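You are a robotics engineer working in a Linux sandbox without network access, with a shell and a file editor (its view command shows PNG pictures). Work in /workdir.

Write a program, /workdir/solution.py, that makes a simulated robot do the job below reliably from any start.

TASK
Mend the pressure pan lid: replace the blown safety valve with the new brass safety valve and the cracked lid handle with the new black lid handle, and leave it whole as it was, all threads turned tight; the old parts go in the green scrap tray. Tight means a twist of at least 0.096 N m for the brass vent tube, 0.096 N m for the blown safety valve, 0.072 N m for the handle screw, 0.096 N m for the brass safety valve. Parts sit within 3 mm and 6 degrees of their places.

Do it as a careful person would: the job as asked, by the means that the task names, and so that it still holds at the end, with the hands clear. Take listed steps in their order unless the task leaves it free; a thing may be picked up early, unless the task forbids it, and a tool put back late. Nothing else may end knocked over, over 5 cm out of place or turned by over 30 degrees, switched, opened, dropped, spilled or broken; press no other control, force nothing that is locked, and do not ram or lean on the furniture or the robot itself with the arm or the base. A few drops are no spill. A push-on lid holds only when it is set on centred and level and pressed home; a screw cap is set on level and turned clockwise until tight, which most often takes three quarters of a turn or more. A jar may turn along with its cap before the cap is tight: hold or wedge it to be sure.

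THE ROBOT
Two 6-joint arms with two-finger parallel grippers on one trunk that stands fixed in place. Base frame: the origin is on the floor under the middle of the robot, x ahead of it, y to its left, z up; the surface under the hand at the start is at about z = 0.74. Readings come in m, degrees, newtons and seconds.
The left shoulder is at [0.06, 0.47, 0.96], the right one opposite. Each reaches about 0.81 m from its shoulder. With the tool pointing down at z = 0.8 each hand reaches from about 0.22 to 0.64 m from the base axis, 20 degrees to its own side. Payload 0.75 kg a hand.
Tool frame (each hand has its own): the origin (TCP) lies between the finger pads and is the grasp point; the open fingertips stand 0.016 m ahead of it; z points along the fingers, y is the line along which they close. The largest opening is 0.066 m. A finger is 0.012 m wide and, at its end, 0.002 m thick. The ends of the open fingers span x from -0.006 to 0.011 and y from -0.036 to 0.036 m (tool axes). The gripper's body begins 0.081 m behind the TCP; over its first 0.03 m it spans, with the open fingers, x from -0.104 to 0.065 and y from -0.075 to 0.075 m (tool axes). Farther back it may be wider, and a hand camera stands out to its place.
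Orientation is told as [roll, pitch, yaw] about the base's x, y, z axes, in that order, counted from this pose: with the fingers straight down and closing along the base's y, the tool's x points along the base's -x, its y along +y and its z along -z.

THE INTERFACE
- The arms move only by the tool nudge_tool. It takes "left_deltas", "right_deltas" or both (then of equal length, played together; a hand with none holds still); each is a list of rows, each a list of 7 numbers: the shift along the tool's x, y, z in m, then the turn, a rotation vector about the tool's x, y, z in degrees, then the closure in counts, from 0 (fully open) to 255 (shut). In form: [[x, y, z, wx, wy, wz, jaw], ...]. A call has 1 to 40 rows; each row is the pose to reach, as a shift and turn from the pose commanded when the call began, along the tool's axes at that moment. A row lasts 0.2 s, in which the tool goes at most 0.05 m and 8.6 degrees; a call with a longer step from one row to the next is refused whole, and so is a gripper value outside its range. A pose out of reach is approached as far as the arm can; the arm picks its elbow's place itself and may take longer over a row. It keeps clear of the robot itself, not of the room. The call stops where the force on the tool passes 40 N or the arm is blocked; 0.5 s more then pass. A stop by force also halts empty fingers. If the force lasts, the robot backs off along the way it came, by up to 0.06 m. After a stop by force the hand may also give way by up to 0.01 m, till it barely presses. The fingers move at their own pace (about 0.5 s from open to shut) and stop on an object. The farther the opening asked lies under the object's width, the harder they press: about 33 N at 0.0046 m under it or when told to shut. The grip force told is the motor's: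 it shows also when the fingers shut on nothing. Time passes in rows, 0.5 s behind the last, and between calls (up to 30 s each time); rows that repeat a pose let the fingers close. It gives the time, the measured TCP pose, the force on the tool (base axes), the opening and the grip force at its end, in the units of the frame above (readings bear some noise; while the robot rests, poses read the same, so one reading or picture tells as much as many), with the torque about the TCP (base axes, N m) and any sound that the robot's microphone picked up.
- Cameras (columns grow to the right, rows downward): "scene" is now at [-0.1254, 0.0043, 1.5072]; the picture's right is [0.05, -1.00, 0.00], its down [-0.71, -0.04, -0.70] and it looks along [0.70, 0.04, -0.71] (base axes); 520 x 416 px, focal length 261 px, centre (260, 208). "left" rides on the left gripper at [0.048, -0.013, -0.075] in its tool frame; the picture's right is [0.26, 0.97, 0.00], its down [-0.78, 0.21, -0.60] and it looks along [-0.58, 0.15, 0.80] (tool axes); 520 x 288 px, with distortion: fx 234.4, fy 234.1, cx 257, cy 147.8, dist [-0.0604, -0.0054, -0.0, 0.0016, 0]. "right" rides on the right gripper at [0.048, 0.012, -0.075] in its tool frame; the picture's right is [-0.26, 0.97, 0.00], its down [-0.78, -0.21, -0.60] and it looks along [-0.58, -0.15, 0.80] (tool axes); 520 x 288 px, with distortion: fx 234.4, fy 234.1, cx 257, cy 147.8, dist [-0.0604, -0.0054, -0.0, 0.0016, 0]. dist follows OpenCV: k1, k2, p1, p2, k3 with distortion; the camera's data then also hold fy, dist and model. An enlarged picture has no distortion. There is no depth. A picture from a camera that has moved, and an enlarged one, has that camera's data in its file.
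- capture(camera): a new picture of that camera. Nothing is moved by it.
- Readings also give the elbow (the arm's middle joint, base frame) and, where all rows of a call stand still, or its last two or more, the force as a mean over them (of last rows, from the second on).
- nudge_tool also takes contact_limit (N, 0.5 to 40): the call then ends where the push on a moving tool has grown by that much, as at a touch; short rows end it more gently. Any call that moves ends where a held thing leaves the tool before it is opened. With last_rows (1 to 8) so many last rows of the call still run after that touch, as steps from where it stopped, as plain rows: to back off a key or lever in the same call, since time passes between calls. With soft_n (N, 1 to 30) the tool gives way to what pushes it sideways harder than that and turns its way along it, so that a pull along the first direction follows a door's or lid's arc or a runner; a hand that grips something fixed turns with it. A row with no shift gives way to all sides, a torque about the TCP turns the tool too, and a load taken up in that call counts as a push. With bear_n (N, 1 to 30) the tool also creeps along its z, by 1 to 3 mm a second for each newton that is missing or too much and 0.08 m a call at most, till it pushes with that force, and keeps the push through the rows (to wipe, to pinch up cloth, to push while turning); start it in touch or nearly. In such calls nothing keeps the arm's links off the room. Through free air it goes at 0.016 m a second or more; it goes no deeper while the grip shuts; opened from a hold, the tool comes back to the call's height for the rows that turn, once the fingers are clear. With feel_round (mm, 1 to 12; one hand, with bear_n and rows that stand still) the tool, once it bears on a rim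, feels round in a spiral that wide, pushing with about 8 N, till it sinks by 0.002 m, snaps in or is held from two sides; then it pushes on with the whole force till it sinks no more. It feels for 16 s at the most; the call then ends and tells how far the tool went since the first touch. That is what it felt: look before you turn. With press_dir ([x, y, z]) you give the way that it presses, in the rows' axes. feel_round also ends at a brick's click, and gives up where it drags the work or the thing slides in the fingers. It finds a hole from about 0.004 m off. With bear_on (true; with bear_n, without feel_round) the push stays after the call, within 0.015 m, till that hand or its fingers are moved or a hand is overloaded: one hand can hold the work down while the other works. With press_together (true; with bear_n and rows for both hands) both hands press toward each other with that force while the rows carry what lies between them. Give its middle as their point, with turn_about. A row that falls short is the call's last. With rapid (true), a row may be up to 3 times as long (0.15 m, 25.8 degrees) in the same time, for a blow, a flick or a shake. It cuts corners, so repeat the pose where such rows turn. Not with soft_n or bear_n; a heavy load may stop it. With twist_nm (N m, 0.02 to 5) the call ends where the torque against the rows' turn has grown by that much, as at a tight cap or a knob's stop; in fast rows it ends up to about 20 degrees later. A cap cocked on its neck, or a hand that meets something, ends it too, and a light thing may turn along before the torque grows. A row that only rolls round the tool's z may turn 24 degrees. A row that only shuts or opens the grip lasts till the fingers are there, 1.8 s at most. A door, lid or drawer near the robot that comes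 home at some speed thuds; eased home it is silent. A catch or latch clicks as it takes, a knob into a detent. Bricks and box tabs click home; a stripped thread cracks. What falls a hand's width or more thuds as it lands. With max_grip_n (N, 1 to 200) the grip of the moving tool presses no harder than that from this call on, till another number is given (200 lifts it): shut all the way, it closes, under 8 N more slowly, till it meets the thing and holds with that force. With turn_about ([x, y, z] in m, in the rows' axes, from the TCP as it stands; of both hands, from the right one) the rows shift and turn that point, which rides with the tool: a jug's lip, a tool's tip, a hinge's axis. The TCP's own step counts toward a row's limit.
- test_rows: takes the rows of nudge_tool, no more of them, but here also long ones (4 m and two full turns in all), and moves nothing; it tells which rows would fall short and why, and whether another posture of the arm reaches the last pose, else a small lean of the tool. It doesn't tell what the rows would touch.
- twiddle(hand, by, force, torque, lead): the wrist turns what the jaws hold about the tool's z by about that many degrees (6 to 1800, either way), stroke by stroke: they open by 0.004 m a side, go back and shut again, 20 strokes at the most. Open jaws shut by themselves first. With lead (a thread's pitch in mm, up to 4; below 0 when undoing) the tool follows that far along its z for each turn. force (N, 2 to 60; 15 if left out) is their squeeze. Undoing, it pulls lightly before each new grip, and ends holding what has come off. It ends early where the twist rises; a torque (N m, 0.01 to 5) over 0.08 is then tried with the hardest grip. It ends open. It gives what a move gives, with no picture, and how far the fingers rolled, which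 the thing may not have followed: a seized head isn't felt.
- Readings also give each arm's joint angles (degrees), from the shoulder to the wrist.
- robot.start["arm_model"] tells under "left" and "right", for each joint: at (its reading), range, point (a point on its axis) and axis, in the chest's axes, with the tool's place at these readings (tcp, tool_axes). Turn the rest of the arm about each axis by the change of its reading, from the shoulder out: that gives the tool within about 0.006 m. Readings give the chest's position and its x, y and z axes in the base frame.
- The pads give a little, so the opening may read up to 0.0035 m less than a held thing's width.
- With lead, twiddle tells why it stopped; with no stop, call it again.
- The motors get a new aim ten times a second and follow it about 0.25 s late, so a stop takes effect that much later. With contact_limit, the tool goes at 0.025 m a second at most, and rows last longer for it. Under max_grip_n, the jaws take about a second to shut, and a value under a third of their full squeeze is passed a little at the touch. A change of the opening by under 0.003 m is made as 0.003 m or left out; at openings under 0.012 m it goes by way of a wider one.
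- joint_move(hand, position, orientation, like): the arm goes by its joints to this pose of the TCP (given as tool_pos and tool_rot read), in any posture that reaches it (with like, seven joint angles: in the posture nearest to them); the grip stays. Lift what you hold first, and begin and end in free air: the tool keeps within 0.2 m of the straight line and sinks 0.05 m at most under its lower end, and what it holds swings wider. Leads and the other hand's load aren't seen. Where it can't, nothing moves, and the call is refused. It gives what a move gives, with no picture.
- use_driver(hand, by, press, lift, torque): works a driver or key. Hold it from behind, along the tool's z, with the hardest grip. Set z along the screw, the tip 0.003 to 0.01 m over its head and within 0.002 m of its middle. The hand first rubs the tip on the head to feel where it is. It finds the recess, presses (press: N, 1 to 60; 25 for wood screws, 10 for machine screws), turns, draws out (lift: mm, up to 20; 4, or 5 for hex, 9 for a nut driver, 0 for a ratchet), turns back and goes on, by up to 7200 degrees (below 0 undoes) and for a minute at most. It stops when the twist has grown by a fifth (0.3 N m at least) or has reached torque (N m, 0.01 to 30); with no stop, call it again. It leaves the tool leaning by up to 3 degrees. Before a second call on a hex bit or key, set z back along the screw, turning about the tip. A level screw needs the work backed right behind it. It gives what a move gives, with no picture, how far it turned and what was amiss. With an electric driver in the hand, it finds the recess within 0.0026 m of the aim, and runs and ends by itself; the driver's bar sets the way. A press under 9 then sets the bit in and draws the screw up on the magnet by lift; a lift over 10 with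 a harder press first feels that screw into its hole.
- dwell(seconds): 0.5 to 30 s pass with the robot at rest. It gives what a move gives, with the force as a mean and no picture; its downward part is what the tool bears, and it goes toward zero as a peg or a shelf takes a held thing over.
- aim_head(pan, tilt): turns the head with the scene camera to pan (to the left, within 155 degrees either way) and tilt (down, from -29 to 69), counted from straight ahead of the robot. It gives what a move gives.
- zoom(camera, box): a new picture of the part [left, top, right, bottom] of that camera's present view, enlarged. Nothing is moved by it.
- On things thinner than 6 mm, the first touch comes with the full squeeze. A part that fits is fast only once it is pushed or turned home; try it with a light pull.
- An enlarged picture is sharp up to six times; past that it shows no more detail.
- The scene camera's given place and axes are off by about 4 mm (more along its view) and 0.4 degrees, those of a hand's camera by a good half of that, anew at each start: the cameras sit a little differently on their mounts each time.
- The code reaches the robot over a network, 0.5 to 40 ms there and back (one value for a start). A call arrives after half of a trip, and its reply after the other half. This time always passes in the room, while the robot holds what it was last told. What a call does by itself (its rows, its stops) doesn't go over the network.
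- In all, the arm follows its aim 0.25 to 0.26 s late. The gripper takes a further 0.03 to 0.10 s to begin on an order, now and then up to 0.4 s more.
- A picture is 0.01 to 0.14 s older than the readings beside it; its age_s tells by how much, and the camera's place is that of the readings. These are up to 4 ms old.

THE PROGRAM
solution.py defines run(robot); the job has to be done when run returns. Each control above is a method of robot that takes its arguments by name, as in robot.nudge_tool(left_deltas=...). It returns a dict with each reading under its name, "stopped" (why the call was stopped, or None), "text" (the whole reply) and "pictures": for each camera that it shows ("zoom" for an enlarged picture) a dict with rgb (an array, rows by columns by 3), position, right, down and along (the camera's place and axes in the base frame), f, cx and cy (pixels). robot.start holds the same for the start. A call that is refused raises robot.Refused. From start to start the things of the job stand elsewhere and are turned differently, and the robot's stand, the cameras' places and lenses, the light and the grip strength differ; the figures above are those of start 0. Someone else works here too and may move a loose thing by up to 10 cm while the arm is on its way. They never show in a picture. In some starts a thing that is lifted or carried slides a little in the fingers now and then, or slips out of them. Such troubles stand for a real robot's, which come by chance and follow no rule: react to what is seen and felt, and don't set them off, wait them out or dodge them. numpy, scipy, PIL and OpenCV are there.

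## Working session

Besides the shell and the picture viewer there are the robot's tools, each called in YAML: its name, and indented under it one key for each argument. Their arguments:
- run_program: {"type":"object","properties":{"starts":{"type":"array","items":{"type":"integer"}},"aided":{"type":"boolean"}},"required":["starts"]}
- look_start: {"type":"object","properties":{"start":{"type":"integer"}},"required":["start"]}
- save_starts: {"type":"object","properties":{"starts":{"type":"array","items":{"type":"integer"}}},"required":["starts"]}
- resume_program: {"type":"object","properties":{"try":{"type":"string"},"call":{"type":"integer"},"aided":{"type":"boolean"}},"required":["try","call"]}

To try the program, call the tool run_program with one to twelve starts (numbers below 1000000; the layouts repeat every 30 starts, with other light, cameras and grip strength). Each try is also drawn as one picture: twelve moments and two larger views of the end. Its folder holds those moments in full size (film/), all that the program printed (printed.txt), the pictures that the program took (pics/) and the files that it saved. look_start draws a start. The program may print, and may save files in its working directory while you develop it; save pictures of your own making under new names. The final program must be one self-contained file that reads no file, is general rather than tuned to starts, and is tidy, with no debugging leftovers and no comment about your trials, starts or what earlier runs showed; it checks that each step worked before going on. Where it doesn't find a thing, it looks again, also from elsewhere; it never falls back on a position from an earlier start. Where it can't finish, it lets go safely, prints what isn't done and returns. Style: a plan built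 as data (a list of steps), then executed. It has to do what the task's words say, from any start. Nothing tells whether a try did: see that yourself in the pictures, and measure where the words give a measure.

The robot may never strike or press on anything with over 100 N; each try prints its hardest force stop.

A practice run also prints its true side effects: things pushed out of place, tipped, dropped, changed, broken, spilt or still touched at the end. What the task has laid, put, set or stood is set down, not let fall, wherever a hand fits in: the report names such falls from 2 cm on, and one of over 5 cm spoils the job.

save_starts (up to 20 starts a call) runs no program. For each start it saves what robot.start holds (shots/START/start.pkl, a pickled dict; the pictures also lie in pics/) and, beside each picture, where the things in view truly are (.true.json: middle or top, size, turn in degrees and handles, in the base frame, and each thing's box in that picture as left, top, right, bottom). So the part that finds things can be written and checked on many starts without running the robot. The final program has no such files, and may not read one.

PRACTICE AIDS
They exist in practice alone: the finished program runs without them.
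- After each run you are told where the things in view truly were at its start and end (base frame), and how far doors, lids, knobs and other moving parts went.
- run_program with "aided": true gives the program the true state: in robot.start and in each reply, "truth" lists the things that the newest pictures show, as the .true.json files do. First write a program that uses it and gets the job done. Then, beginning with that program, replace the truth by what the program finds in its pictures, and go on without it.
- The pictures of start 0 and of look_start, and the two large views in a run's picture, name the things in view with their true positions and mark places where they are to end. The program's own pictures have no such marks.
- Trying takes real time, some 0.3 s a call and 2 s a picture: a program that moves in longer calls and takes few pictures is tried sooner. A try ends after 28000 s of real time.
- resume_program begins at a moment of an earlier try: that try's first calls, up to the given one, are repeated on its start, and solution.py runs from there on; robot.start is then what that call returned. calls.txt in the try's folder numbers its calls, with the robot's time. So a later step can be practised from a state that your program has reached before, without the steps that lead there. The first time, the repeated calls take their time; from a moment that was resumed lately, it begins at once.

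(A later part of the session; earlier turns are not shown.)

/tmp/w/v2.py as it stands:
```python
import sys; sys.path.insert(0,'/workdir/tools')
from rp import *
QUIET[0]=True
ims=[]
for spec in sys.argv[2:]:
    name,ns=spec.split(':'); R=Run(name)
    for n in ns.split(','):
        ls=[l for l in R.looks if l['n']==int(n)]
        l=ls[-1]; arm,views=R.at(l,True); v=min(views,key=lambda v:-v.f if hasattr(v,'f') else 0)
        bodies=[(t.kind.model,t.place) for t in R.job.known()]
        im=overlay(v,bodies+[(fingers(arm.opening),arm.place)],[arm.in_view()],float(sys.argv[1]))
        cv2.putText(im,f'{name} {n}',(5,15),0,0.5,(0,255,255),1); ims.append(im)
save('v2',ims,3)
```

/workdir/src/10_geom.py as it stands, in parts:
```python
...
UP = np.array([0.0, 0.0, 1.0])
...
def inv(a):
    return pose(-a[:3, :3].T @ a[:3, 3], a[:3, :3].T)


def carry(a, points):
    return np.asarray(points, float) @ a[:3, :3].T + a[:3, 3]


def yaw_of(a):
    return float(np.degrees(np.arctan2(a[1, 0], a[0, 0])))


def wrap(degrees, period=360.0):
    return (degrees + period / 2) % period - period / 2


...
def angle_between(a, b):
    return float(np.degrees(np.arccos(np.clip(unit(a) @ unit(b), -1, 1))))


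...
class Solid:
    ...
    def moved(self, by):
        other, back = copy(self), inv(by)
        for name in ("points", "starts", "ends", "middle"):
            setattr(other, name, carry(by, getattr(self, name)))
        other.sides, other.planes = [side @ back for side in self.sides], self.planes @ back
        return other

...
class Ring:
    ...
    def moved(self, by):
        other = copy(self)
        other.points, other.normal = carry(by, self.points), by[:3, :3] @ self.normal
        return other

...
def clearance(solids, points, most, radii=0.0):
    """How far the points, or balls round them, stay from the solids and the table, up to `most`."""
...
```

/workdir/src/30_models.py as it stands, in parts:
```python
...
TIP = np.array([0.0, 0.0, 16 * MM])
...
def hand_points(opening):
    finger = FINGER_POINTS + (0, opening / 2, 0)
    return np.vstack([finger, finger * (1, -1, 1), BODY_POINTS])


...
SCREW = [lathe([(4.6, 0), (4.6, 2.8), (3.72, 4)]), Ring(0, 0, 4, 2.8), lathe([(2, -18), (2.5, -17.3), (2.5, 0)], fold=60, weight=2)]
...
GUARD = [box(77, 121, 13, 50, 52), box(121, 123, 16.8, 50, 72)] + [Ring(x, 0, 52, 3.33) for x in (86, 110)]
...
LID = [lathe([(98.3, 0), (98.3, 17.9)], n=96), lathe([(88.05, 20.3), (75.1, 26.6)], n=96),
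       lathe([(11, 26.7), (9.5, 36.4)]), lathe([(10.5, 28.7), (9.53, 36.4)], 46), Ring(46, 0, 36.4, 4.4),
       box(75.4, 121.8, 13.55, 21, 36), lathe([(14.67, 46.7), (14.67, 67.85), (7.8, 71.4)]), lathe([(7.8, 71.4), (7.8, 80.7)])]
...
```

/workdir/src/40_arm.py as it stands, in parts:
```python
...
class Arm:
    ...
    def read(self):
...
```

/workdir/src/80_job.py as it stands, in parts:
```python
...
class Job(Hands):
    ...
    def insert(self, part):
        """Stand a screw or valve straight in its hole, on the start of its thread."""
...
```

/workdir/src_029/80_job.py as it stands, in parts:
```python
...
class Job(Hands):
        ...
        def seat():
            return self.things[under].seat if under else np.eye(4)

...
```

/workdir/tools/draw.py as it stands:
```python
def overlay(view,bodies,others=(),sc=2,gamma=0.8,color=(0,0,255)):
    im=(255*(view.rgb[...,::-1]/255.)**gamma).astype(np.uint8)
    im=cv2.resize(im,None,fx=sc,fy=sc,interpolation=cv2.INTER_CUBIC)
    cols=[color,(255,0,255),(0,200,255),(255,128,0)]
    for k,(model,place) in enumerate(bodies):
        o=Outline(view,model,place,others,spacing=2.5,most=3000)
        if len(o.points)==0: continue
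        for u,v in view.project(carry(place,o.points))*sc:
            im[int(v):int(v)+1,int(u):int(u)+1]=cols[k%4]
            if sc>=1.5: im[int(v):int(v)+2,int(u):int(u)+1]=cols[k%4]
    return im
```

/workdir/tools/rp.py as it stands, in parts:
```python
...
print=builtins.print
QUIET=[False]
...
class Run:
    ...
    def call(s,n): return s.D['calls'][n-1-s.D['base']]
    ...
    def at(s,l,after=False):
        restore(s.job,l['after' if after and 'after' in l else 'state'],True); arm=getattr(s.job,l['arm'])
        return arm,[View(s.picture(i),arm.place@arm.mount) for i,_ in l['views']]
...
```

```bash
cd /workdir; for s in 36 43 46 77; do echo "== $s"; grep -B7 -A3 'STOPPED.*force on' runs/035_start$s/log.txt | cut -c1-175; done
```

```text
== 36
#1620     grip l 0.013 13.5 0.1
#1621     roll -18.4 {} q -80.1 T 0.034 op 13.5
#1623     sink 2 left 1.9 xyz [338.6  37.6 793.9] F [-0.4  1.2  2.6]
#1624     bear 4 xyz [338.1  38.1 793.9] F [ 2.3 -3.   1.5]
#1626   sight l lid 0.88 n700 w0 [ 0.2  0.4  0.1  0.  -0.   0.3] offs [ 0.5  0.7 -1.1 -1.6  0.5  1. ] at 405 124 y-128.1 TRUE 398 118 760 y-129 t0 1.1s
#1626   refit l outer screw 0.85 n207 w0 moved [ 0.2  0.5  0.1 -0.9  1.1 -0. ] on lid [110.2   0.6  53.2] y-9 t1 TRUE 336 41 786 y39 t0
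#1630     line_up 4 [-0.5  0.3 -1.3  1.1 -0.4 -0.1]
#1631 STOPPED stopped in row 3 (left hand): the force on the tool passed its limit at 40 N (the readings are from after the stop); the commanded pose is now the measured one
#1631 >>> Setback in 'screw the outer screw in': the left arm stopped: stopped in row 3 (left hand): the force on the tool passed its limit at 40 N (the readings are from afte
#1632     bear 0 xyz [336.2  37.4 794.1] F [ 1.3 -1.7 -0.4]
#1633     grip l None 13.5 0.0
--
#1645     line_up 0 [-0.1  0.7 -1.6  0.3  0.3 -0.3]
#1647     sink 2 left 0.4 xyz [337.   36.  793.7] F [-0.5  1.6  3.4]
#1649     sink 2 left 1.5 xyz [337.1  35.8 793.6] F [ 0.  -0.3  4.2]
#1650     bear 4 xyz [337.2  35.8 793.6] F [-0.7  1.1  3.4]
#1652   sight l lid 0.87 n748 w0 [ 0.5  0.1 -0.1  0.  -0.   0.1] offs [ 0.5  0.7 -1.1 -1.6  0.5  1. ] at 405 124 y-128.1 TRUE 398 117 760 y-129 t0 1.0s
#1652   refit l outer screw 0.90 n208 w0 moved [-0.  -0.   0.1  0.1 -0.2  0. ] on lid [110.5   0.7  52.9] y-9 t1 TRUE 336 41 786 y39 t0
#1652   engage 18 rise 0.9 wound 1900 tip [ 0.3  0.6 54. ]
#1653 STOPPED stopped in row 8 (left hand): the force on the tool passed its limit at 40 N (the readings are from after the stop); the commanded pose is now the measured one
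#1653     strokes 4 -19 19.0 xyz [337.1  35.5 795. ] F [-3.   1.9 -0.3] op 13.0 T 0.01 real 4892
#1654     grip l 0.013 13.0 0.0
#1655     roll -18.8 {} q -79.3 T -0.057 op 13.0
== 43
#1490   sight l lid 0.77 n737 w0 [ 0.3 -1.  -0.  -0.  -0.  -0.4] offs [-0.8 -0.3  0.1 -0.2  1.7  1.7] at 413 118 y-120.0 TRUE 406 103 760 y-120 t0 0.7s
#1490   refit l outer screw 0.87 n208 w0 moved [ 0.1  0.2  0.2 -0.3  0.5 -0. ] on lid [110.1   0.2  54.6] y-89 t0 TRUE 357 17 787 y117 t0
#1490   engage 2 rise 2.6 wound 1140 tip [-0.3 -0.7 55.4]
#1491     strokes 5 -19 19.0 xyz [358.3  23.  797.1] F [-5.3  5.8 -0.6] op 7.8 T 0.03 real 4324
#1492     strokes 5 -38 0 xyz [358.9  22.2 797.6] F [ 3.  -4.   1.4] op 7.3 T 0.03 real 4354
#1493     grip l 0.013 13.5 0.1
#1494     roll -18.5 {} q -72.1 T -0.043 op 13.5
#1495 STOPPED stopped in row 4 (left hand): the force on the tool passed its limit at 40 N (the readings are from after the stop); the commanded pose is now the measured one
#1495 >>> Setback in 'screw the outer screw in': the left arm stopped: stopped in row 4 (left hand): the force on the tool passed its limit at 40 N (the readings are from afte
#1496     bear 0 xyz [360.   22.7 796. ] F [-1.   1.5 -1.5]
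#1497     grip l None 13.5 0.0
--
#1517   sight l lid 0.75 n730 w0 [-0.2 -0.  -0.  -0.   0.  -0. ] offs [-0.8 -0.3  0.2 -0.3  1.7  1.8] at 413 116 y-120.2 TRUE 405 101 760 y-120 t0 0.7s
#1517   refit l outer screw 0.78 n209 w0 moved [-0.1  0.1  0.2  0.1 -0.1  0. ] on lid [110.2   0.3  53.6] y-109 t1 TRUE 356 16 787 y120 t0
#1517   engage 19 rise 1.6 wound 1520 tip [ 0.5  0.6 54.2]
#1518     strokes 5 -19 19.0 xyz [358.4  20.2 795.9] F [-2.   2.5  1.2] op 7.8 T 0.05 real 4434
#1519     strokes 5 -38 0 xyz [359.1  20.7 796.3] F [ 0.7 -0.5  3. ] op 7.5 T 0.00 real 4470
#1520     grip l 0.013 13.5 0.1
#1521     roll -19.1 {} q -71.6 T 0.031 op 13.5
#1522 STOPPED stopped in row 1 (left hand): the force on the tool passed its limit at 40 N (the readings are from after the stop); the commanded pose is now the measured one
#1522 >>> Setback in 'screw the outer screw in': the left arm stopped: stopped in row 1 (left hand): the force on the tool passed its limit at 40 N (the readings are from afte
#1523     bear 0 xyz [359.2  19.7 797.4] F [-0.9  0.7 -0.8]
#1524     grip l None 13.5 0.0
== 46
#1487     roll -19.0 {} q -76.0 T 0.000 op 12.7
#1489     sink 2 left 1.4 xyz [389.5  76.5 793.5] F [-1.8  2.5  3.2]
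#1490     bear 4 xyz [389.4  76.7 793.5] F [-1.6  1.1  1.7]
#1492   sight l lid 0.88 n679 w0 [-0.  -0.2 -0.  -0.   0.  -0.1] offs [-0.5  0.1 -0.4  1.8  0.1 -2.1] at 445 172 y-120.2 TRUE 437 164 760 y-120 t0 0.8s
#1492   refit l outer screw 0.90 n210 w0 moved [-0.   0.1 -0.1 -0.1  0.5  0. ] on lid [110.    0.1  53.5] y-170 t0 TRUE 388 78 787 y40 t0
#1492   engage 5 rise 1.5 wound 1520 tip [-0.2 -0.2 53.8]
#1493     strokes 5 -19 19.0 xyz [389.6  76.6 793.9] F [0.1 0.3 2. ] op 7.8 T 0.09 real 4309
#1494 STOPPED stopped in row 25 (left hand): the force on the tool passed its limit at 40 N (the readings are from after the stop); the commanded pose is now the measured one
#1494     strokes 5 -38 0 xyz [390.5  76.3 795.9] F [-1.1  2.4  1.5] op 13.0 T -0.01 real 4333
#1495     grip l 0.013 13.0 0.1
#1496     roll 18.1 {} q -75.4 T 0.017 op 13.0
== 77
#1434     strokes 5 -38 0 xyz [369.4  25.8 794. ] F [-1.1  1.2  2.6] op 7.9 T -0.01 real 4355
#1435     grip l 0.013 12.9 0.1
#1436     roll -19.7 {} q -49.2 T -0.073 op 12.9
#1438   sight l lid 0.80 n702 w0 [ 0.7 -0.5  0.3 -0.  -0.  -0. ] offs [-1.2 -0.3  0.2  4.   0.  -1. ] at 389 135 y-99.6 TRUE 388 127 760 y-100 t0 0.7s
#1438   refit l outer screw 0.88 n206 w0 moved [ 0.1 -0.8  0.1  0.7  0.1  0. ] on lid [110.1  -0.8  55.5] y110 t0 TRUE 371 30 788 y-168 t0
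#1438   engage 2 rise 3.5 wound 760 tip [ 0.7 -0.1 54.2]
#1439     strokes 5 -19 19.0 xyz [370.5  26.7 794. ] F [-1.2  2.4  2.5] op 7.8 T 0.03 real 4393
#1440 STOPPED stopped in row 31 (left hand): the force on the tool passed its limit at 40 N (the readings are from after the stop); the commanded pose is now the measured one
#1440     strokes 5 -38 0 xyz [372.8  26.7 796.7] F [-2.6  5.4  0.3] op 13.5 T 0.06 real 4421
#1441     grip l 0.013 13.5 0.0
#1442     roll -18.1 {} q -49.4 T 0.045 op 13.5
```

```bash
cd /workdir; cat > /tmp/w/f1.py <<'E'
import sys; sys.path.insert(0,'/workdir/tools')
from rp import *
QUIET[0]=True
for name,n in (('035_start36',1631),('035_start36',1653),('035_start43',1495),('035_start43',1522),('035_start46',1494),('035_start77',1440)):
    R=Run(name); l=[l for l in R.looks if l['n']<n][-1]; arm,_=R.at(l,True); job=R.job; lid=job.lid.place
    print(name,n,'guard',np.round(job.things['guard'].seat[:3,3]*1e3,1),'screw',np.round(job.things['outer screw'].seat[:3,3]*1e3,1))
    for k in range(n-4,n+1):
        c=R.call(k)
        if 'left_tool_pos' not in c['reply']: continue
        job.link.now=c['reply']; arm.read(); T=inv(lid)@arm.place
        pts=carry(T,hand_points(arm.opening))
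        wall=clearance([GUARD[1].moved(job.things['guard'].seat)],pts,0.02); weight=clearance([LID[6],LID[7]],pts,0.03); inner=clearance([SCREW[0].moved(job.things['inner screw'].seat)],pts,0.03)
        print('  ',k,len(c['args'].get('left_deltas',[])),'tip',np.round(carry(T,TIP)*1e3,1),'yaw %.0f'%wrap(yaw_of(T)-180),'lean %.1f'%angle_between(T[:3,2],-UP),'low %.1f wall %.1f weight %.1f inner %.1f'%(pts[:,2].min()*1e3,wall*1e3,weight*1e3,inner*1e3),'F',arm.force,(c['reply']['stopped'] or '')[:20])
E
python3 /tmp/w/f1.py; grep -l "force on the tool" runs/0[23]*/log.txt | while read f; do awk -v f=$f '/STEP/{s=$3} /^#[0-9]+ STOPPED.*force on/{printf "%s S%s %s; ", f, s, $1}' $f; echo; done
```

```text
035_start36 1631 guard [ 1.  -5.5  0. ] screw [110.2   0.6  53.2]
   1627 3 tip [109.4   1.4  54.5] yaw -0 lean 8.8 low 53.2 wall -686.8 weight -686.8 inner -686.8 F [ 4.5 -5.3 -0.8] 
   1628 3 tip [110.7  -0.2  54.6] yaw 0 lean 9.2 low 53.2 wall -686.8 weight -686.8 inner -686.8 F [-1.9  1.2  0. ] 
   1629 3 tip [111.    0.9  54.9] yaw 0 lean 9.2 low 53.5 wall -686.5 weight -686.5 inner -686.5 F [ 2.5 -3.9 -0.7] 
   1630 3 tip [110.4   1.1  54.9] yaw 0 lean 9.1 low 53.5 wall -686.5 weight -686.5 inner -686.5 F [ 1.9 -2.7 -1.3] 
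   1631 3 tip [110.4   0.   54.4] yaw 0 lean 9.1 low 53.0 wall -687.0 weight -687.0 inner -687.0 F [-3.   4.8  0.2] stopped in row 3 (le
035_start36 1653 guard [ 1.1 -4.7  0. ] screw [110.5   0.7  52.9]
   1649 3 tip [110.9   1.2  54. ] yaw 0 lean 8.0 low 52.8 wall -687.2 weight -687.2 inner -687.2 F [ 0.  -0.3  4.2] 
   1650 3 tip [110.8   1.3  54. ] yaw 0 lean 8.0 low 52.8 wall -687.2 weight -687.2 inner -687.2 F [-0.7  1.1  3.4] 
   1653 27 tip [111.2   1.5  55.4] yaw -19 lean 7.9 low 54.0 wall -686.0 weight -686.0 inner -686.0 F [-3.   1.9 -0.3] stopped in row 8 (le
035_start43 1495 guard [ 1.  -0.6  0. ] screw [110.1   0.2  54.6]
   1491 34 tip [109.6  -0.5  55.6] yaw -18 lean 8.1 low 54.3 wall -685.7 weight -685.7 inner -685.7 F [-5.3  5.8 -0.6] 
   1492 35 tip [109.9   0.4  56.1] yaw -18 lean 8.2 low 54.8 wall -685.2 weight -685.2 inner -685.2 F [ 3.  -4.   1.4] 
   1493 2 tip [109.2  -0.3  56.3] yaw -18 lean 8.1 low 54.9 wall -685.1 weight -685.1 inner -685.1 F [-2.2  3.  -0.5] 
   1494 2 tip [109.5   0.8  56.3] yaw -0 lean 8.2 low 55.0 wall -685.0 weight -685.0 inner -685.0 F [-0.3  1.7 -0.1] 
   1495 4 tip [109.6   1.2  54.4] yaw -0 lean 8.2 low 53.1 wall -686.9 weight -686.9 inner -686.9 F [ 2.1 -2.6  1.8] stopped in row 4 (le
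035_start43 1522 guard [0.3 0.8 0. ] screw [110.2   0.3  53.6]
   1518 34 tip [110.1   0.8  54.4] yaw -19 lean 7.6 low 53.2 wall -686.8 weight -686.8 inner -686.8 F [-2.   2.5  1.2] 
   1519 35 tip [109.3   1.2  54.8] yaw -19 lean 7.6 low 53.6 wall -686.4 weight -686.4 inner -686.4 F [ 0.7 -0.5  3. ] 
   1520 2 tip [109.6   1.2  54.7] yaw -19 lean 7.6 low 53.3 wall -686.7 weight -686.7 inner -686.7 F [ 0.9 -0.9  2.2] 
   1521 2 tip [110.    1.7  54.4] yaw -0 lean 7.6 low 53.2 wall -686.8 weight -686.8 inner -686.8 F [ 1.9 -2.4  1.3] 
   1522 3 tip [110.1   1.6  55.8] yaw 0 lean 7.6 low 54.6 wall -685.4 weight -685.4 inner -685.4 F [-0.8  1.9  0.7] stopped in row 1 (le
035_start46 1494 guard [ 0.4 -2.8  0. ] screw [110.    0.1  53.5]
   1490 3 tip [109.8  -0.1  53.8] yaw -0 lean 8.0 low 52.6 wall -687.4 weight -687.4 inner -687.4 F [-1.6  1.1  1.7] 
   1493 34 tip [109.8   0.1  54.1] yaw -19 lean 7.9 low 52.8 wall -687.2 weight -687.2 inner -687.2 F [0.1 0.3 2. ] 
   1494 35 tip [109.6   1.   56.1] yaw 18 lean 8.1 low 54.7 wall -685.3 weight -685.3 inner -685.3 F [-1.1  2.4  1.5] stopped in row 25 (l
035_start77 1440 guard [ 1.4 -0.1  0. ] screw [110.1  -0.8  55.5]
   1436 2 tip [110.8  -0.9  54.2] yaw -0 lean 8.1 low 53.0 wall -687.0 weight -687.0 inner -687.0 F [-3.6  5.   1.4] 
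   1439 34 tip [110.2  -0.4  53.9] yaw -19 lean 8.0 low 52.7 wall -687.3 weight -687.3 inner -687.3 F [-1.2  2.4  2.5] 
   1440 35 tip [109.9   1.8  56.7] yaw -18 lean 8.3 low 55.2 wall -684.8 weight -684.8 inner -684.8 F [-2.6  5.4  0.3] stopped in row 31 (l
runs/024_start1/log.txt S3 #386; runs/024_start1/log.txt S3 #387; 
runs/024_start11/log.txt S3 #325; 
runs/024_start2/log.txt S3 #281; 
runs/024_start5/log.txt S3 #259; 
runs/024_start7/log.txt S4 #324; runs/024_start7/log.txt S4 #326; 
runs/029_start7/log.txt S18 #1770; 
runs/030_start32/log.txt S17 #1038; runs/030_start32/log.txt S17 #1098; 
runs/030_start33/log.txt S17 #980; 
runs/030_start48/log.txt S10 #842; 
runs/035_start36/log.txt S17 #1631; runs/035_start36/log.txt S17 #1653; 
runs/035_start43/log.txt S17 #1495; runs/035_start43/log.txt S17 #1522; 
runs/035_start46/log.txt S17 #1494; 
runs/035_start77/log.txt S17 #1440; 
```

```bash
cd /workdir; python3 /tmp/w/v2.py 1.2 035_start36:1626,1652,1642 035_start43:1490,1517 035_start77:1438 2>&1 | tail -3; grep -n "^#16[34][0-9] " runs/035_start36/log.txt | cut -c1-140 | head -30
```

```text
    l=ls[-1]; arm,views=R.at(l,True); v=min(views,key=lambda v:-v.f if hasattr(v,'f') else 0)
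      ~~^^^^
IndexError: list index out of range
1301:#1630     line_up 4 [-0.5  0.3 -1.3  1.1 -0.4 -0.1]
1302:#1631 STOPPED stopped in row 3 (left hand): the force on the tool passed its limit at 40 N (the readings are from after the stop); the 
1303:#1631 >>> Setback in 'screw the outer screw in': the left arm stopped: stopped in row 3 (left hand): the force on the tool passed its l
1304:#1632     bear 0 xyz [336.2  37.4 794.1] F [ 1.3 -1.7 -0.4]
1305:#1633     grip l None 13.5 0.0
1306:#1634     plumb off -0.9 F [ 3.1 -4.3 -3.5]
1307:#1634 STEP 17 screw the outer screw in t 2502.2 real 4836
1308:#1637    travel l 3 to [336.9  37.1 828. ] miss [ 0.6  0.8 -2.2 -0.1 -0.   0.1]
1309:#1639   sight l lid 0.86 n847 w0 [-0.5  0.1  0.1  0.  -0.  -0. ] offs [ 0.5  0.7 -1.1 -1.6  0.5  1. ] at 405 125 y-128.2 TRUE 398 117 7
1310:#1639   refit l outer screw 0.82 n228 w0 moved [ 0.2 -0.  -0.3  0.2  0.2  0. ] on lid [110.4   0.6  53. ] y-9 t1 TRUE 336 41 786 y39 t0
1311:#1641     settle 1 [-0.2 -0.8  0.  -0.1  0.3 -0. ]
1312:#1643   sight l lid 0.85 n753 w0 [ 0.4  0.1 -0.1  0.  -0.  -0. ] offs [ 0.5  0.7 -1.1 -1.6  0.5  1. ] at 405 124 y-128.2 TRUE 398 117 7
1313:#1643   refit l outer screw 0.88 n215 w0 moved [ 0.1  0.1 -0.2  0.1  0.4  0. ] on lid [110.5   0.7  52.8] y-9 t1 TRUE 336 41 786 y39 t0
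1314:#1644     line_up 1 [ -0.   -0.  -10.    0.2   0.3   0. ]
1315:#1645     plumb off -0.4 F [-3.4  3.6  1.7]
1316:#1645     line_up 0 [-0.1  0.7 -1.6  0.3  0.3 -0.3]
1317:#1647     sink 2 left 0.4 xyz [337.   36.  793.7] F [-0.5  1.6  3.4]
1318:#1649     sink 2 left 1.5 xyz [337.1  35.8 793.6] F [ 0.  -0.3  4.2]
```

```bash
cd /workdir; python3 /tmp/w/v2.py 1.2 035_start36:1626,1652,1643 035_start43:1490,1517 035_start77:1438 035_start46:1492 2>&1 | tail -3; sed -n 1,208p src/10_geom.py
```

```text
from collections import Counter, namedtuple
from contextlib import suppress
from copy import copy
from itertools import chain, islice, product
from operator import attrgetter

import cv2
import numpy as np
from scipy.linalg import block_diag
from scipy.spatial import ConvexHull
from scipy.spatial.transform import Rotation

MM = 0.001
TABLE = 0.74
UP = np.array([0.0, 0.0, 1.0])
DOWNWARD = np.diag([-1.0, 1.0, -1.0])


# ---------------------------------------------------------------- poses (4 x 4 matrices)

def turn(degrees):
    """Rotation matrix of a rotation vector in degrees."""
    return cv2.Rodrigues(np.radians(np.asarray(degrees, float)))[0]


def turn_of(rot):
    """Rotation vector in degrees of a rotation matrix."""
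    axis = np.array([rot[2, 1] - rot[1, 2], rot[0, 2] - rot[2, 0], rot[1, 0] - rot[0, 1]]) / 2
    sine, cosine = np.sqrt(axis @ axis), (np.trace(rot) - 1) / 2
    if sine < 1e-6 and cosine < 0:
        return Rotation.from_matrix(rot).as_rotvec(degrees=True)
    return axis * np.degrees(np.arctan2(sine, cosine) / sine if sine > 0 else 1.0)


def pose(pos=(0, 0, 0), rot=None):
    out = np.eye(4)
    out[:3, 3] = pos
    if rot is not None:
        out[:3, :3] = rot
    return out


def shift(x=0.0, y=0.0, z=0.0):
    return pose((x, y, z))


def spin(degrees):
    return pose(rot=turn((0, 0, degrees)))


def flat(x, y, z, yaw):
    return pose((x, y, z), turn((0, 0, yaw)))


def inv(a):
    return pose(-a[:3, :3].T @ a[:3, 3], a[:3, :3].T)


def carry(a, points):
    return np.asarray(points, float) @ a[:3, :3].T + a[:3, 3]


def yaw_of(a):
    return float(np.degrees(np.arctan2(a[1, 0], a[0, 0])))


def wrap(degrees, period=360.0):
    return (degrees + period / 2) % period - period / 2


def unit(v):
    v = np.asarray(v, float)
    return v / np.maximum(np.linalg.norm(v, axis=-1, keepdims=True), 1e-12)


def angle_between(a, b):
    return float(np.degrees(np.arccos(np.clip(unit(a) @ unit(b), -1, 1))))


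def align(a, b):
    """The least rotation that takes direction a to direction b."""
    axis = np.cross(unit(a), unit(b))
    if np.linalg.norm(axis) < 1e-9:
        axis = np.cross(unit(a), (0.6, 0.8, 0.01))
    return turn(unit(axis) * angle_between(a, b))


def twist(step, about):
    """The motion of a shift (m) and a turn (degrees) about a point."""
    rot = turn(step[3:])
    return pose(about - rot @ about + step[:3], rot)


def twist_of(motion, about):
    return np.r_[carry(motion, about) - about, turn_of(motion[:3, :3])]


# ---------------------------------------------------------------- shapes (given in mm)

class Solid:
    """A convex body. Its outline counts as an edge, and so does every fold sharper than `fold`.
    One without weight isn't looked for; one that doesn't block is hollow."""

    def __init__(self, points, fold=28.0, weight=1.0, blocks=True):
        self.points = np.asarray(points, float) * MM
        self.weight, self.blocks = weight, blocks
        hull = ConvexHull(self.points)
        face, corner = np.nonzero(hull.neighbors > np.arange(len(hull.neighbors))[:, None])
        other = hull.neighbors[face, corner]
        normals = hull.equations[:, :3]
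        bend = np.degrees(np.arccos(np.clip((normals[face] * normals[other]).sum(1), -1, 1)))
        real = bend > 0.05
        face, corner, other = face[real], corner[real], other[real]
        self.starts = self.points[hull.simplices[face, (corner + 1) % 3]]
        self.ends = self.points[hull.simplices[face, (corner + 2) % 3]]
        self.sides = hull.equations[face], hull.equations[other]
        self.sharp = bend[real] > fold
        self.planes = hull.equations[np.unique(hull.equations.round(6), axis=0, return_index=True)[1]]
        self.middle = (self.points.min(0) + self.points.max(0)) / 2
        self.radius = np.linalg.norm(self.points - self.middle, axis=1).max()

    def moved(self, by):
        other, back = copy(self), inv(by)
        for name in ("points", "starts", "ends", "middle"):
            setattr(other, name, carry(by, getattr(self, name)))
        other.sides, other.planes = [side @ back for side in self.sides], self.planes @ back
        return other

    def edges(self, eye):
        first, second = (side[:, :3] @ eye + side[:, 3] > 0 for side in self.sides)
        seen = (first != second) | (first & self.sharp)
        return self.starts[seen], self.ends[seen]

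    def hides(self, eye, points, margin):
        rays = points - eye
        way = unit(rays)
        near = np.linalg.norm(np.cross(way, self.middle - eye), axis=1) < self.radius + abs(margin)
        out = np.zeros(len(points), bool)
        if near.any():
            slope = rays[near] @ self.planes[:, :3].T
            slope[np.abs(slope) < 1e-12] = 1e-12
            at = -(self.planes[:, :3] @ eye + self.planes[:, 3] - margin) / slope
            enter = np.where(slope < 0, at, 0.0).max(1)
            out[near] = enter < np.where(slope > 0, at, 1.0).min(1)
        return out

    def depth(self, points):
        """How far each point lies outside (at least), or inside where negative."""
        return (points @ self.planes[:, :3].T + self.planes[:, 3]).max(1)


class Ring:
    """A circle drawn on a surface that faces up, such as the rim of a hole."""

    blocks = False

    def __init__(self, x, y, z, radius, weight=1.0):
        self.points = np.array(circle(radius, z, x, y, 64)) * MM
        self.normal, self.weight = UP, weight

    def moved(self, by):
        other = copy(self)
        other.points, other.normal = carry(by, self.points), by[:3, :3] @ self.normal
        return other

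    def edges(self, eye):
        keep = slice(None) if (eye - self.points[0]) @ self.normal > 0 else slice(0)
        return self.points[keep], np.roll(self.points, 1, 0)[keep]


def circle(radius, z, x=0.0, y=0.0, n=48):
    return [(x + radius * np.cos(a), y + radius * np.sin(a), z) for a in np.arange(n) * 2 * np.pi / n]


def lathe(profile, x=0.0, y=0.0, n=48, **options):
    return Solid([p for radius, z in profile for p in circle(radius, z, x, y, n)], **options)


def box(x0, x1, half_y, z0, z1, y=0.0, **options):
    return Solid([(x, y + side, z) for x in (x0, x1) for side in (-half_y, half_y) for z in (z0, z1)], **options)


def rounded(corners, radius, **options):
    """The hull of balls round the given points: only its outline shows."""
    ball = [(radius * np.cos(e) * np.cos(a), radius * np.cos(e) * np.sin(a), radius * np.sin(e))
            for e in np.radians(np.arange(-90, 91, 30)) for a in np.radians(np.arange(0, 360, 30))]
    return Solid((np.array(corners, float)[:, None] + ball).reshape(-1, 3), fold=180.0, **options)


def moved(model, by):
    return [part.moved(by) for part in model]


def samples(model, step):
    """Points along the edges of a model, about a step apart."""
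    points = np.vstack([np.linspace(a, b, int(np.linalg.norm(b - a) / step * 2) + 2)
                        for part in model if part.blocks for a, b in zip(part.starts, part.ends)])
    return points[np.unique((points / step).round(), axis=0, return_index=True)[1]]


def clearance(solids, points, most, radii=0.0):
    """How far the points, or balls round them, stay from the solids and the table, up to `most`."""
    least, reach = min(most, (points[:, 2] - radii).min() - TABLE), most + np.max(radii)
    low, high = points.min(0) - reach, points.max(0) + reach
    for solid in solids:
        if (solid.middle + solid.radius > low).all() and (solid.middle - solid.radius < high).all():
            least = min(least, (solid.depth(points) - radii).min())
    return least
```

View /workdir/view/v2.png

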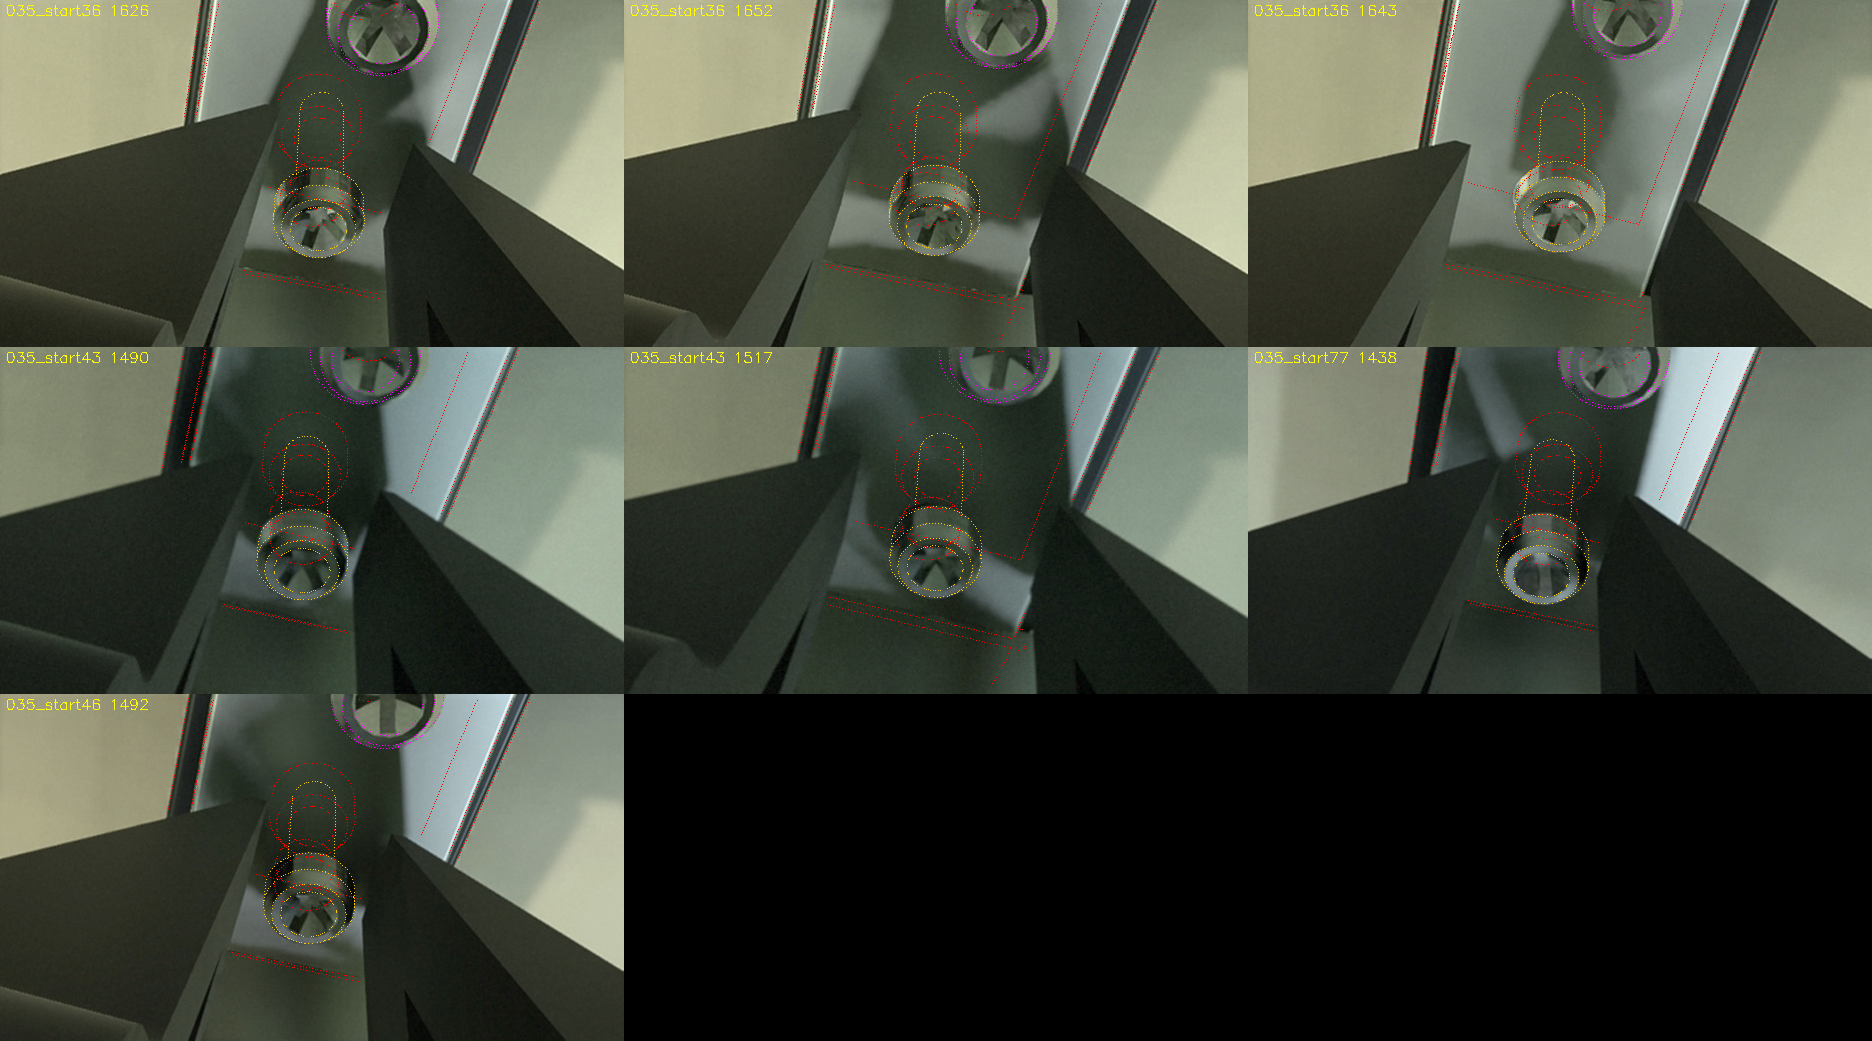

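```bash
cd /workdir; grep -h "STOPPED.*force on" runs/*/log.txt | grep -o "at [0-9.]* N" | sort | uniq -c; cat > /tmp/w/f2.py <<'E'
import sys; sys.path.insert(0,'/workdir/tools')
from rp import *
QUIET[0]=True
for name,n in (('035_start36',1631),('035_start36',1653),('035_start43',1495),('035_start43',1522),('035_start46',1494),('035_start77',1440),('030_start32',1038),('030_start32',1098),('030_start33',980)):
    R=Run(name)
    c=R.call(n); p=[R.call(k) for k in range(n-1,n-5,-1) if 'left_tool_pos' in R.call(k)['reply']][0]
    rows=np.array(c['args']['left_deltas']); k=int(c['reply']['stopped'].split()[3])
    print(name,n,'row',k,'dt %.1f'%(c['reply']['t']-p['reply']['t']),'jaws',rows[max(k-3,0):k,6],'rolls',rows[max(k-3,0):k,5],'last',rows[k-1,:3]*1e3,'q',np.array(c['reply']['left_joint angles'])-np.array(p['reply']['left_joint angles']))
    for cc in (p,c):
        print('     ',[(t['name'][:8],t['centre'],t['yaw'],t['tilt']) for t in cc['reply'].get('truth',[]) if t['name'] in('steel hand guard','handle screw')])
E
python3 /tmp/w/f2.py; grep -n "1495\|1494\|1496" runs/035_start43/calls.txt
```

```text
     15 at 40 N
      1 at 42 N
      1 at 44 N
      1 at 55 N
035_start36 1631 row 3 dt 1.6 jaws [204.5 204.5 204.5] rolls [-0.1 -0.2 -0.2] last [ 2.1 -2.4  9.2] q [ 0.   0.2  0.  -0.1  0.1  0.4 -0.1]
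      [('steel ha', [0.341, 0.049, 0.801], -127.0, 0), ('handle s', [0.351, 0.06, 0.79], 22.0, 0), ('handle s', [0.336, 0.041, 0.786], 39.0, 0)]
      [('steel ha', [0.341, 0.049, 0.801], -128.0, 0), ('handle s', [0.351, 0.06, 0.79], 28.0, 0), ('handle s', [0.336, 0.041, 0.786], 39.0, 0)]
035_start36 1653 row 8 dt 3.7 jaws [255.  204.5 204.5] rolls [19. 19.  0.] last [0. 0. 0.] q [  0.1  -0.2   0.    0.   -0.3   0.  -18.5]
      [('steel ha', [0.341, 0.049, 0.801], -128.0, 0), ('handle s', [0.351, 0.06, 0.79], 28.0, 0), ('handle s', [0.336, 0.041, 0.786], 39.0, 0)]
      [('steel ha', [0.342, 0.047, 0.801], -131.0, 0), ('handle s', [0.352, 0.058, 0.79], -6.0, 0), ('handle s', [0.337, 0.04, 0.786], 22.0, 0)]
035_start43 1495 row 4 dt 1.3 jaws [204.5 204.5 204.5] rolls [-0.1 -0.1 -0.1] last [ 2.6 -2.4  8.4] q [ 0.   0.1  0.   0.  -0.1 -0.3  0.1]
      [('steel ha', [0.363, 0.025, 0.801], -119.0, 0), ('handle s', [0.369, 0.038, 0.79], 60.0, 0), ('handle s', [0.357, 0.017, 0.787], 121.0, 0)]
      [('steel ha', [0.36, 0.024, 0.801], -121.0, 0), ('handle s', [0.368, 0.036, 0.79], 60.0, 0), ('handle s', [0.356, 0.016, 0.787], 120.0, 0)]
035_start43 1522 row 1 dt 0.7 jaws [204.5] rolls [0.1] last [0.6 1.2 1.3] q [ 0.  -0.1  0.   0.   0.   0.2  0.3]
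      [('steel ha', [0.361, 0.023, 0.801], -118.0, 0), ('handle s', [0.369, 0.036, 0.79], 60.0, 0), ('handle s', [0.357, 0.015, 0.786], 123.0, 0)]
      [('steel ha', [0.36, 0.022, 0.801], -120.0, 0), ('handle s', [0.368, 0.035, 0.79], 60.0, 0), ('handle s', [0.357, 0.014, 0.786], 123.0, 0)]
035_start46 1494 row 25 dt 8.4 jaws [204.5 204.5 255. ] rolls [-19. -38. -38.] last [ 0.1  0.  -0. ] q [-0.1 -0.3  0.   0.1  0.  -0.2 36.4]
      [('steel ha', [0.392, 0.087, 0.801], -121.0, 0), ('handle s', [0.4, 0.099, 0.79], 167.0, 0), ('handle s', [0.388, 0.078, 0.786], -121.0, 0)]
      [('steel ha', [0.393, 0.086, 0.801], -122.0, 0), ('handle s', [0.4, 0.099, 0.79], 167.0, 0), ('handle s', [0.388, 0.078, 0.786], 130.0, 0)]
035_start77 1440 row 31 dt 9.8 jaws [204.5 204.5 204.5] rolls [  0. -19. -38.] last [ 0.   0.1 -0. ] q [-0.3 -0.2  0.  -0.2  0.2  0.1  0.2]
      [('steel ha', [0.374, 0.04, 0.801], -101.0, 0), ('handle s', [0.376, 0.054, 0.79], -44.0, 0), ('handle s', [0.372, 0.03, 0.788], 10.0, 0)]
      [('steel ha', [0.374, 0.039, 0.801], -105.0, 0), ('handle s', [0.377, 0.053, 0.79], -43.0, 0), ('handle s', [0.373, 0.029, 0.787], -127.0, 0)]
030_start32 1038 row 8 dt 3.0 jaws [255.  255.  204.5] rolls [0. 0. 0.] last [0. 0. 0.] q [ 0.2 -0.2  0.  -0.1 -0.3  0.1  0.1]
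      [('steel ha', [0.364, 0.046, 0.801], -125.0, 0), ('handle s', [0.372, 0.056, 0.79], 134.0, 0), ('handle s', [0.358, 0.037, 0.789], 63.0, 0)]
      [('steel ha', [0.363, 0.044, 0.801], -128.0, 0), ('handle s', [0.372, 0.056, 0.79], 134.0, 0), ('handle s', [0.358, 0.037, 0.788], 25.0, 0)]
030_start32 1098 row 25 dt 8.4 jaws [204.5 204.5 255. ] rolls [-19. -38. -38.] last [ 0. -0. -0.] q [-0.2 -0.2  0.  -0.3 -0.3  0.4 38. ]
      [('steel ha', [0.365, 0.043, 0.801], -122.0, 0), ('handle s', [0.373, 0.054, 0.79], 135.0, 0), ('handle s', [0.36, 0.035, 0.786], -101.0, 0)]
      [('steel ha', [0.364, 0.043, 0.801], -123.0, 0), ('handle s', [0.373, 0.054, 0.79], 135.0, 0), ('handle s', [0.359, 0.035, 0.785], 109.0, 0)]
030_start33 980 row 17 dt 7.7 jaws [204.5 204.5 255. ] rolls [  0. -19. -19.] last [ 0.  0. -0.] q [ 0.3 -0.1  0.  -0.4  0.1  0.1 19.4]
      [('steel ha', [0.376, 0.077, 0.801], -87.0, 0), ('handle s', [0.375, 0.09, 0.79], -168.0, 0), ('handle s', [0.378, 0.068, 0.79], -40.0, 9)]
      [('steel ha', [0.379, 0.072, 0.806], -99.0, 5), ('handle s', [0.382, 0.085, 0.79], -166.0, 0), ('handle s', [0.378, 0.062, 0.79], -101.0, 5)]
891:891 1495.2 s nudge_tool
1494:1494 2276.6 s nudge_tool
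1495:1495 2277.9 s nudge_tool
1496:1496 2279.1 s nudge_tool
```

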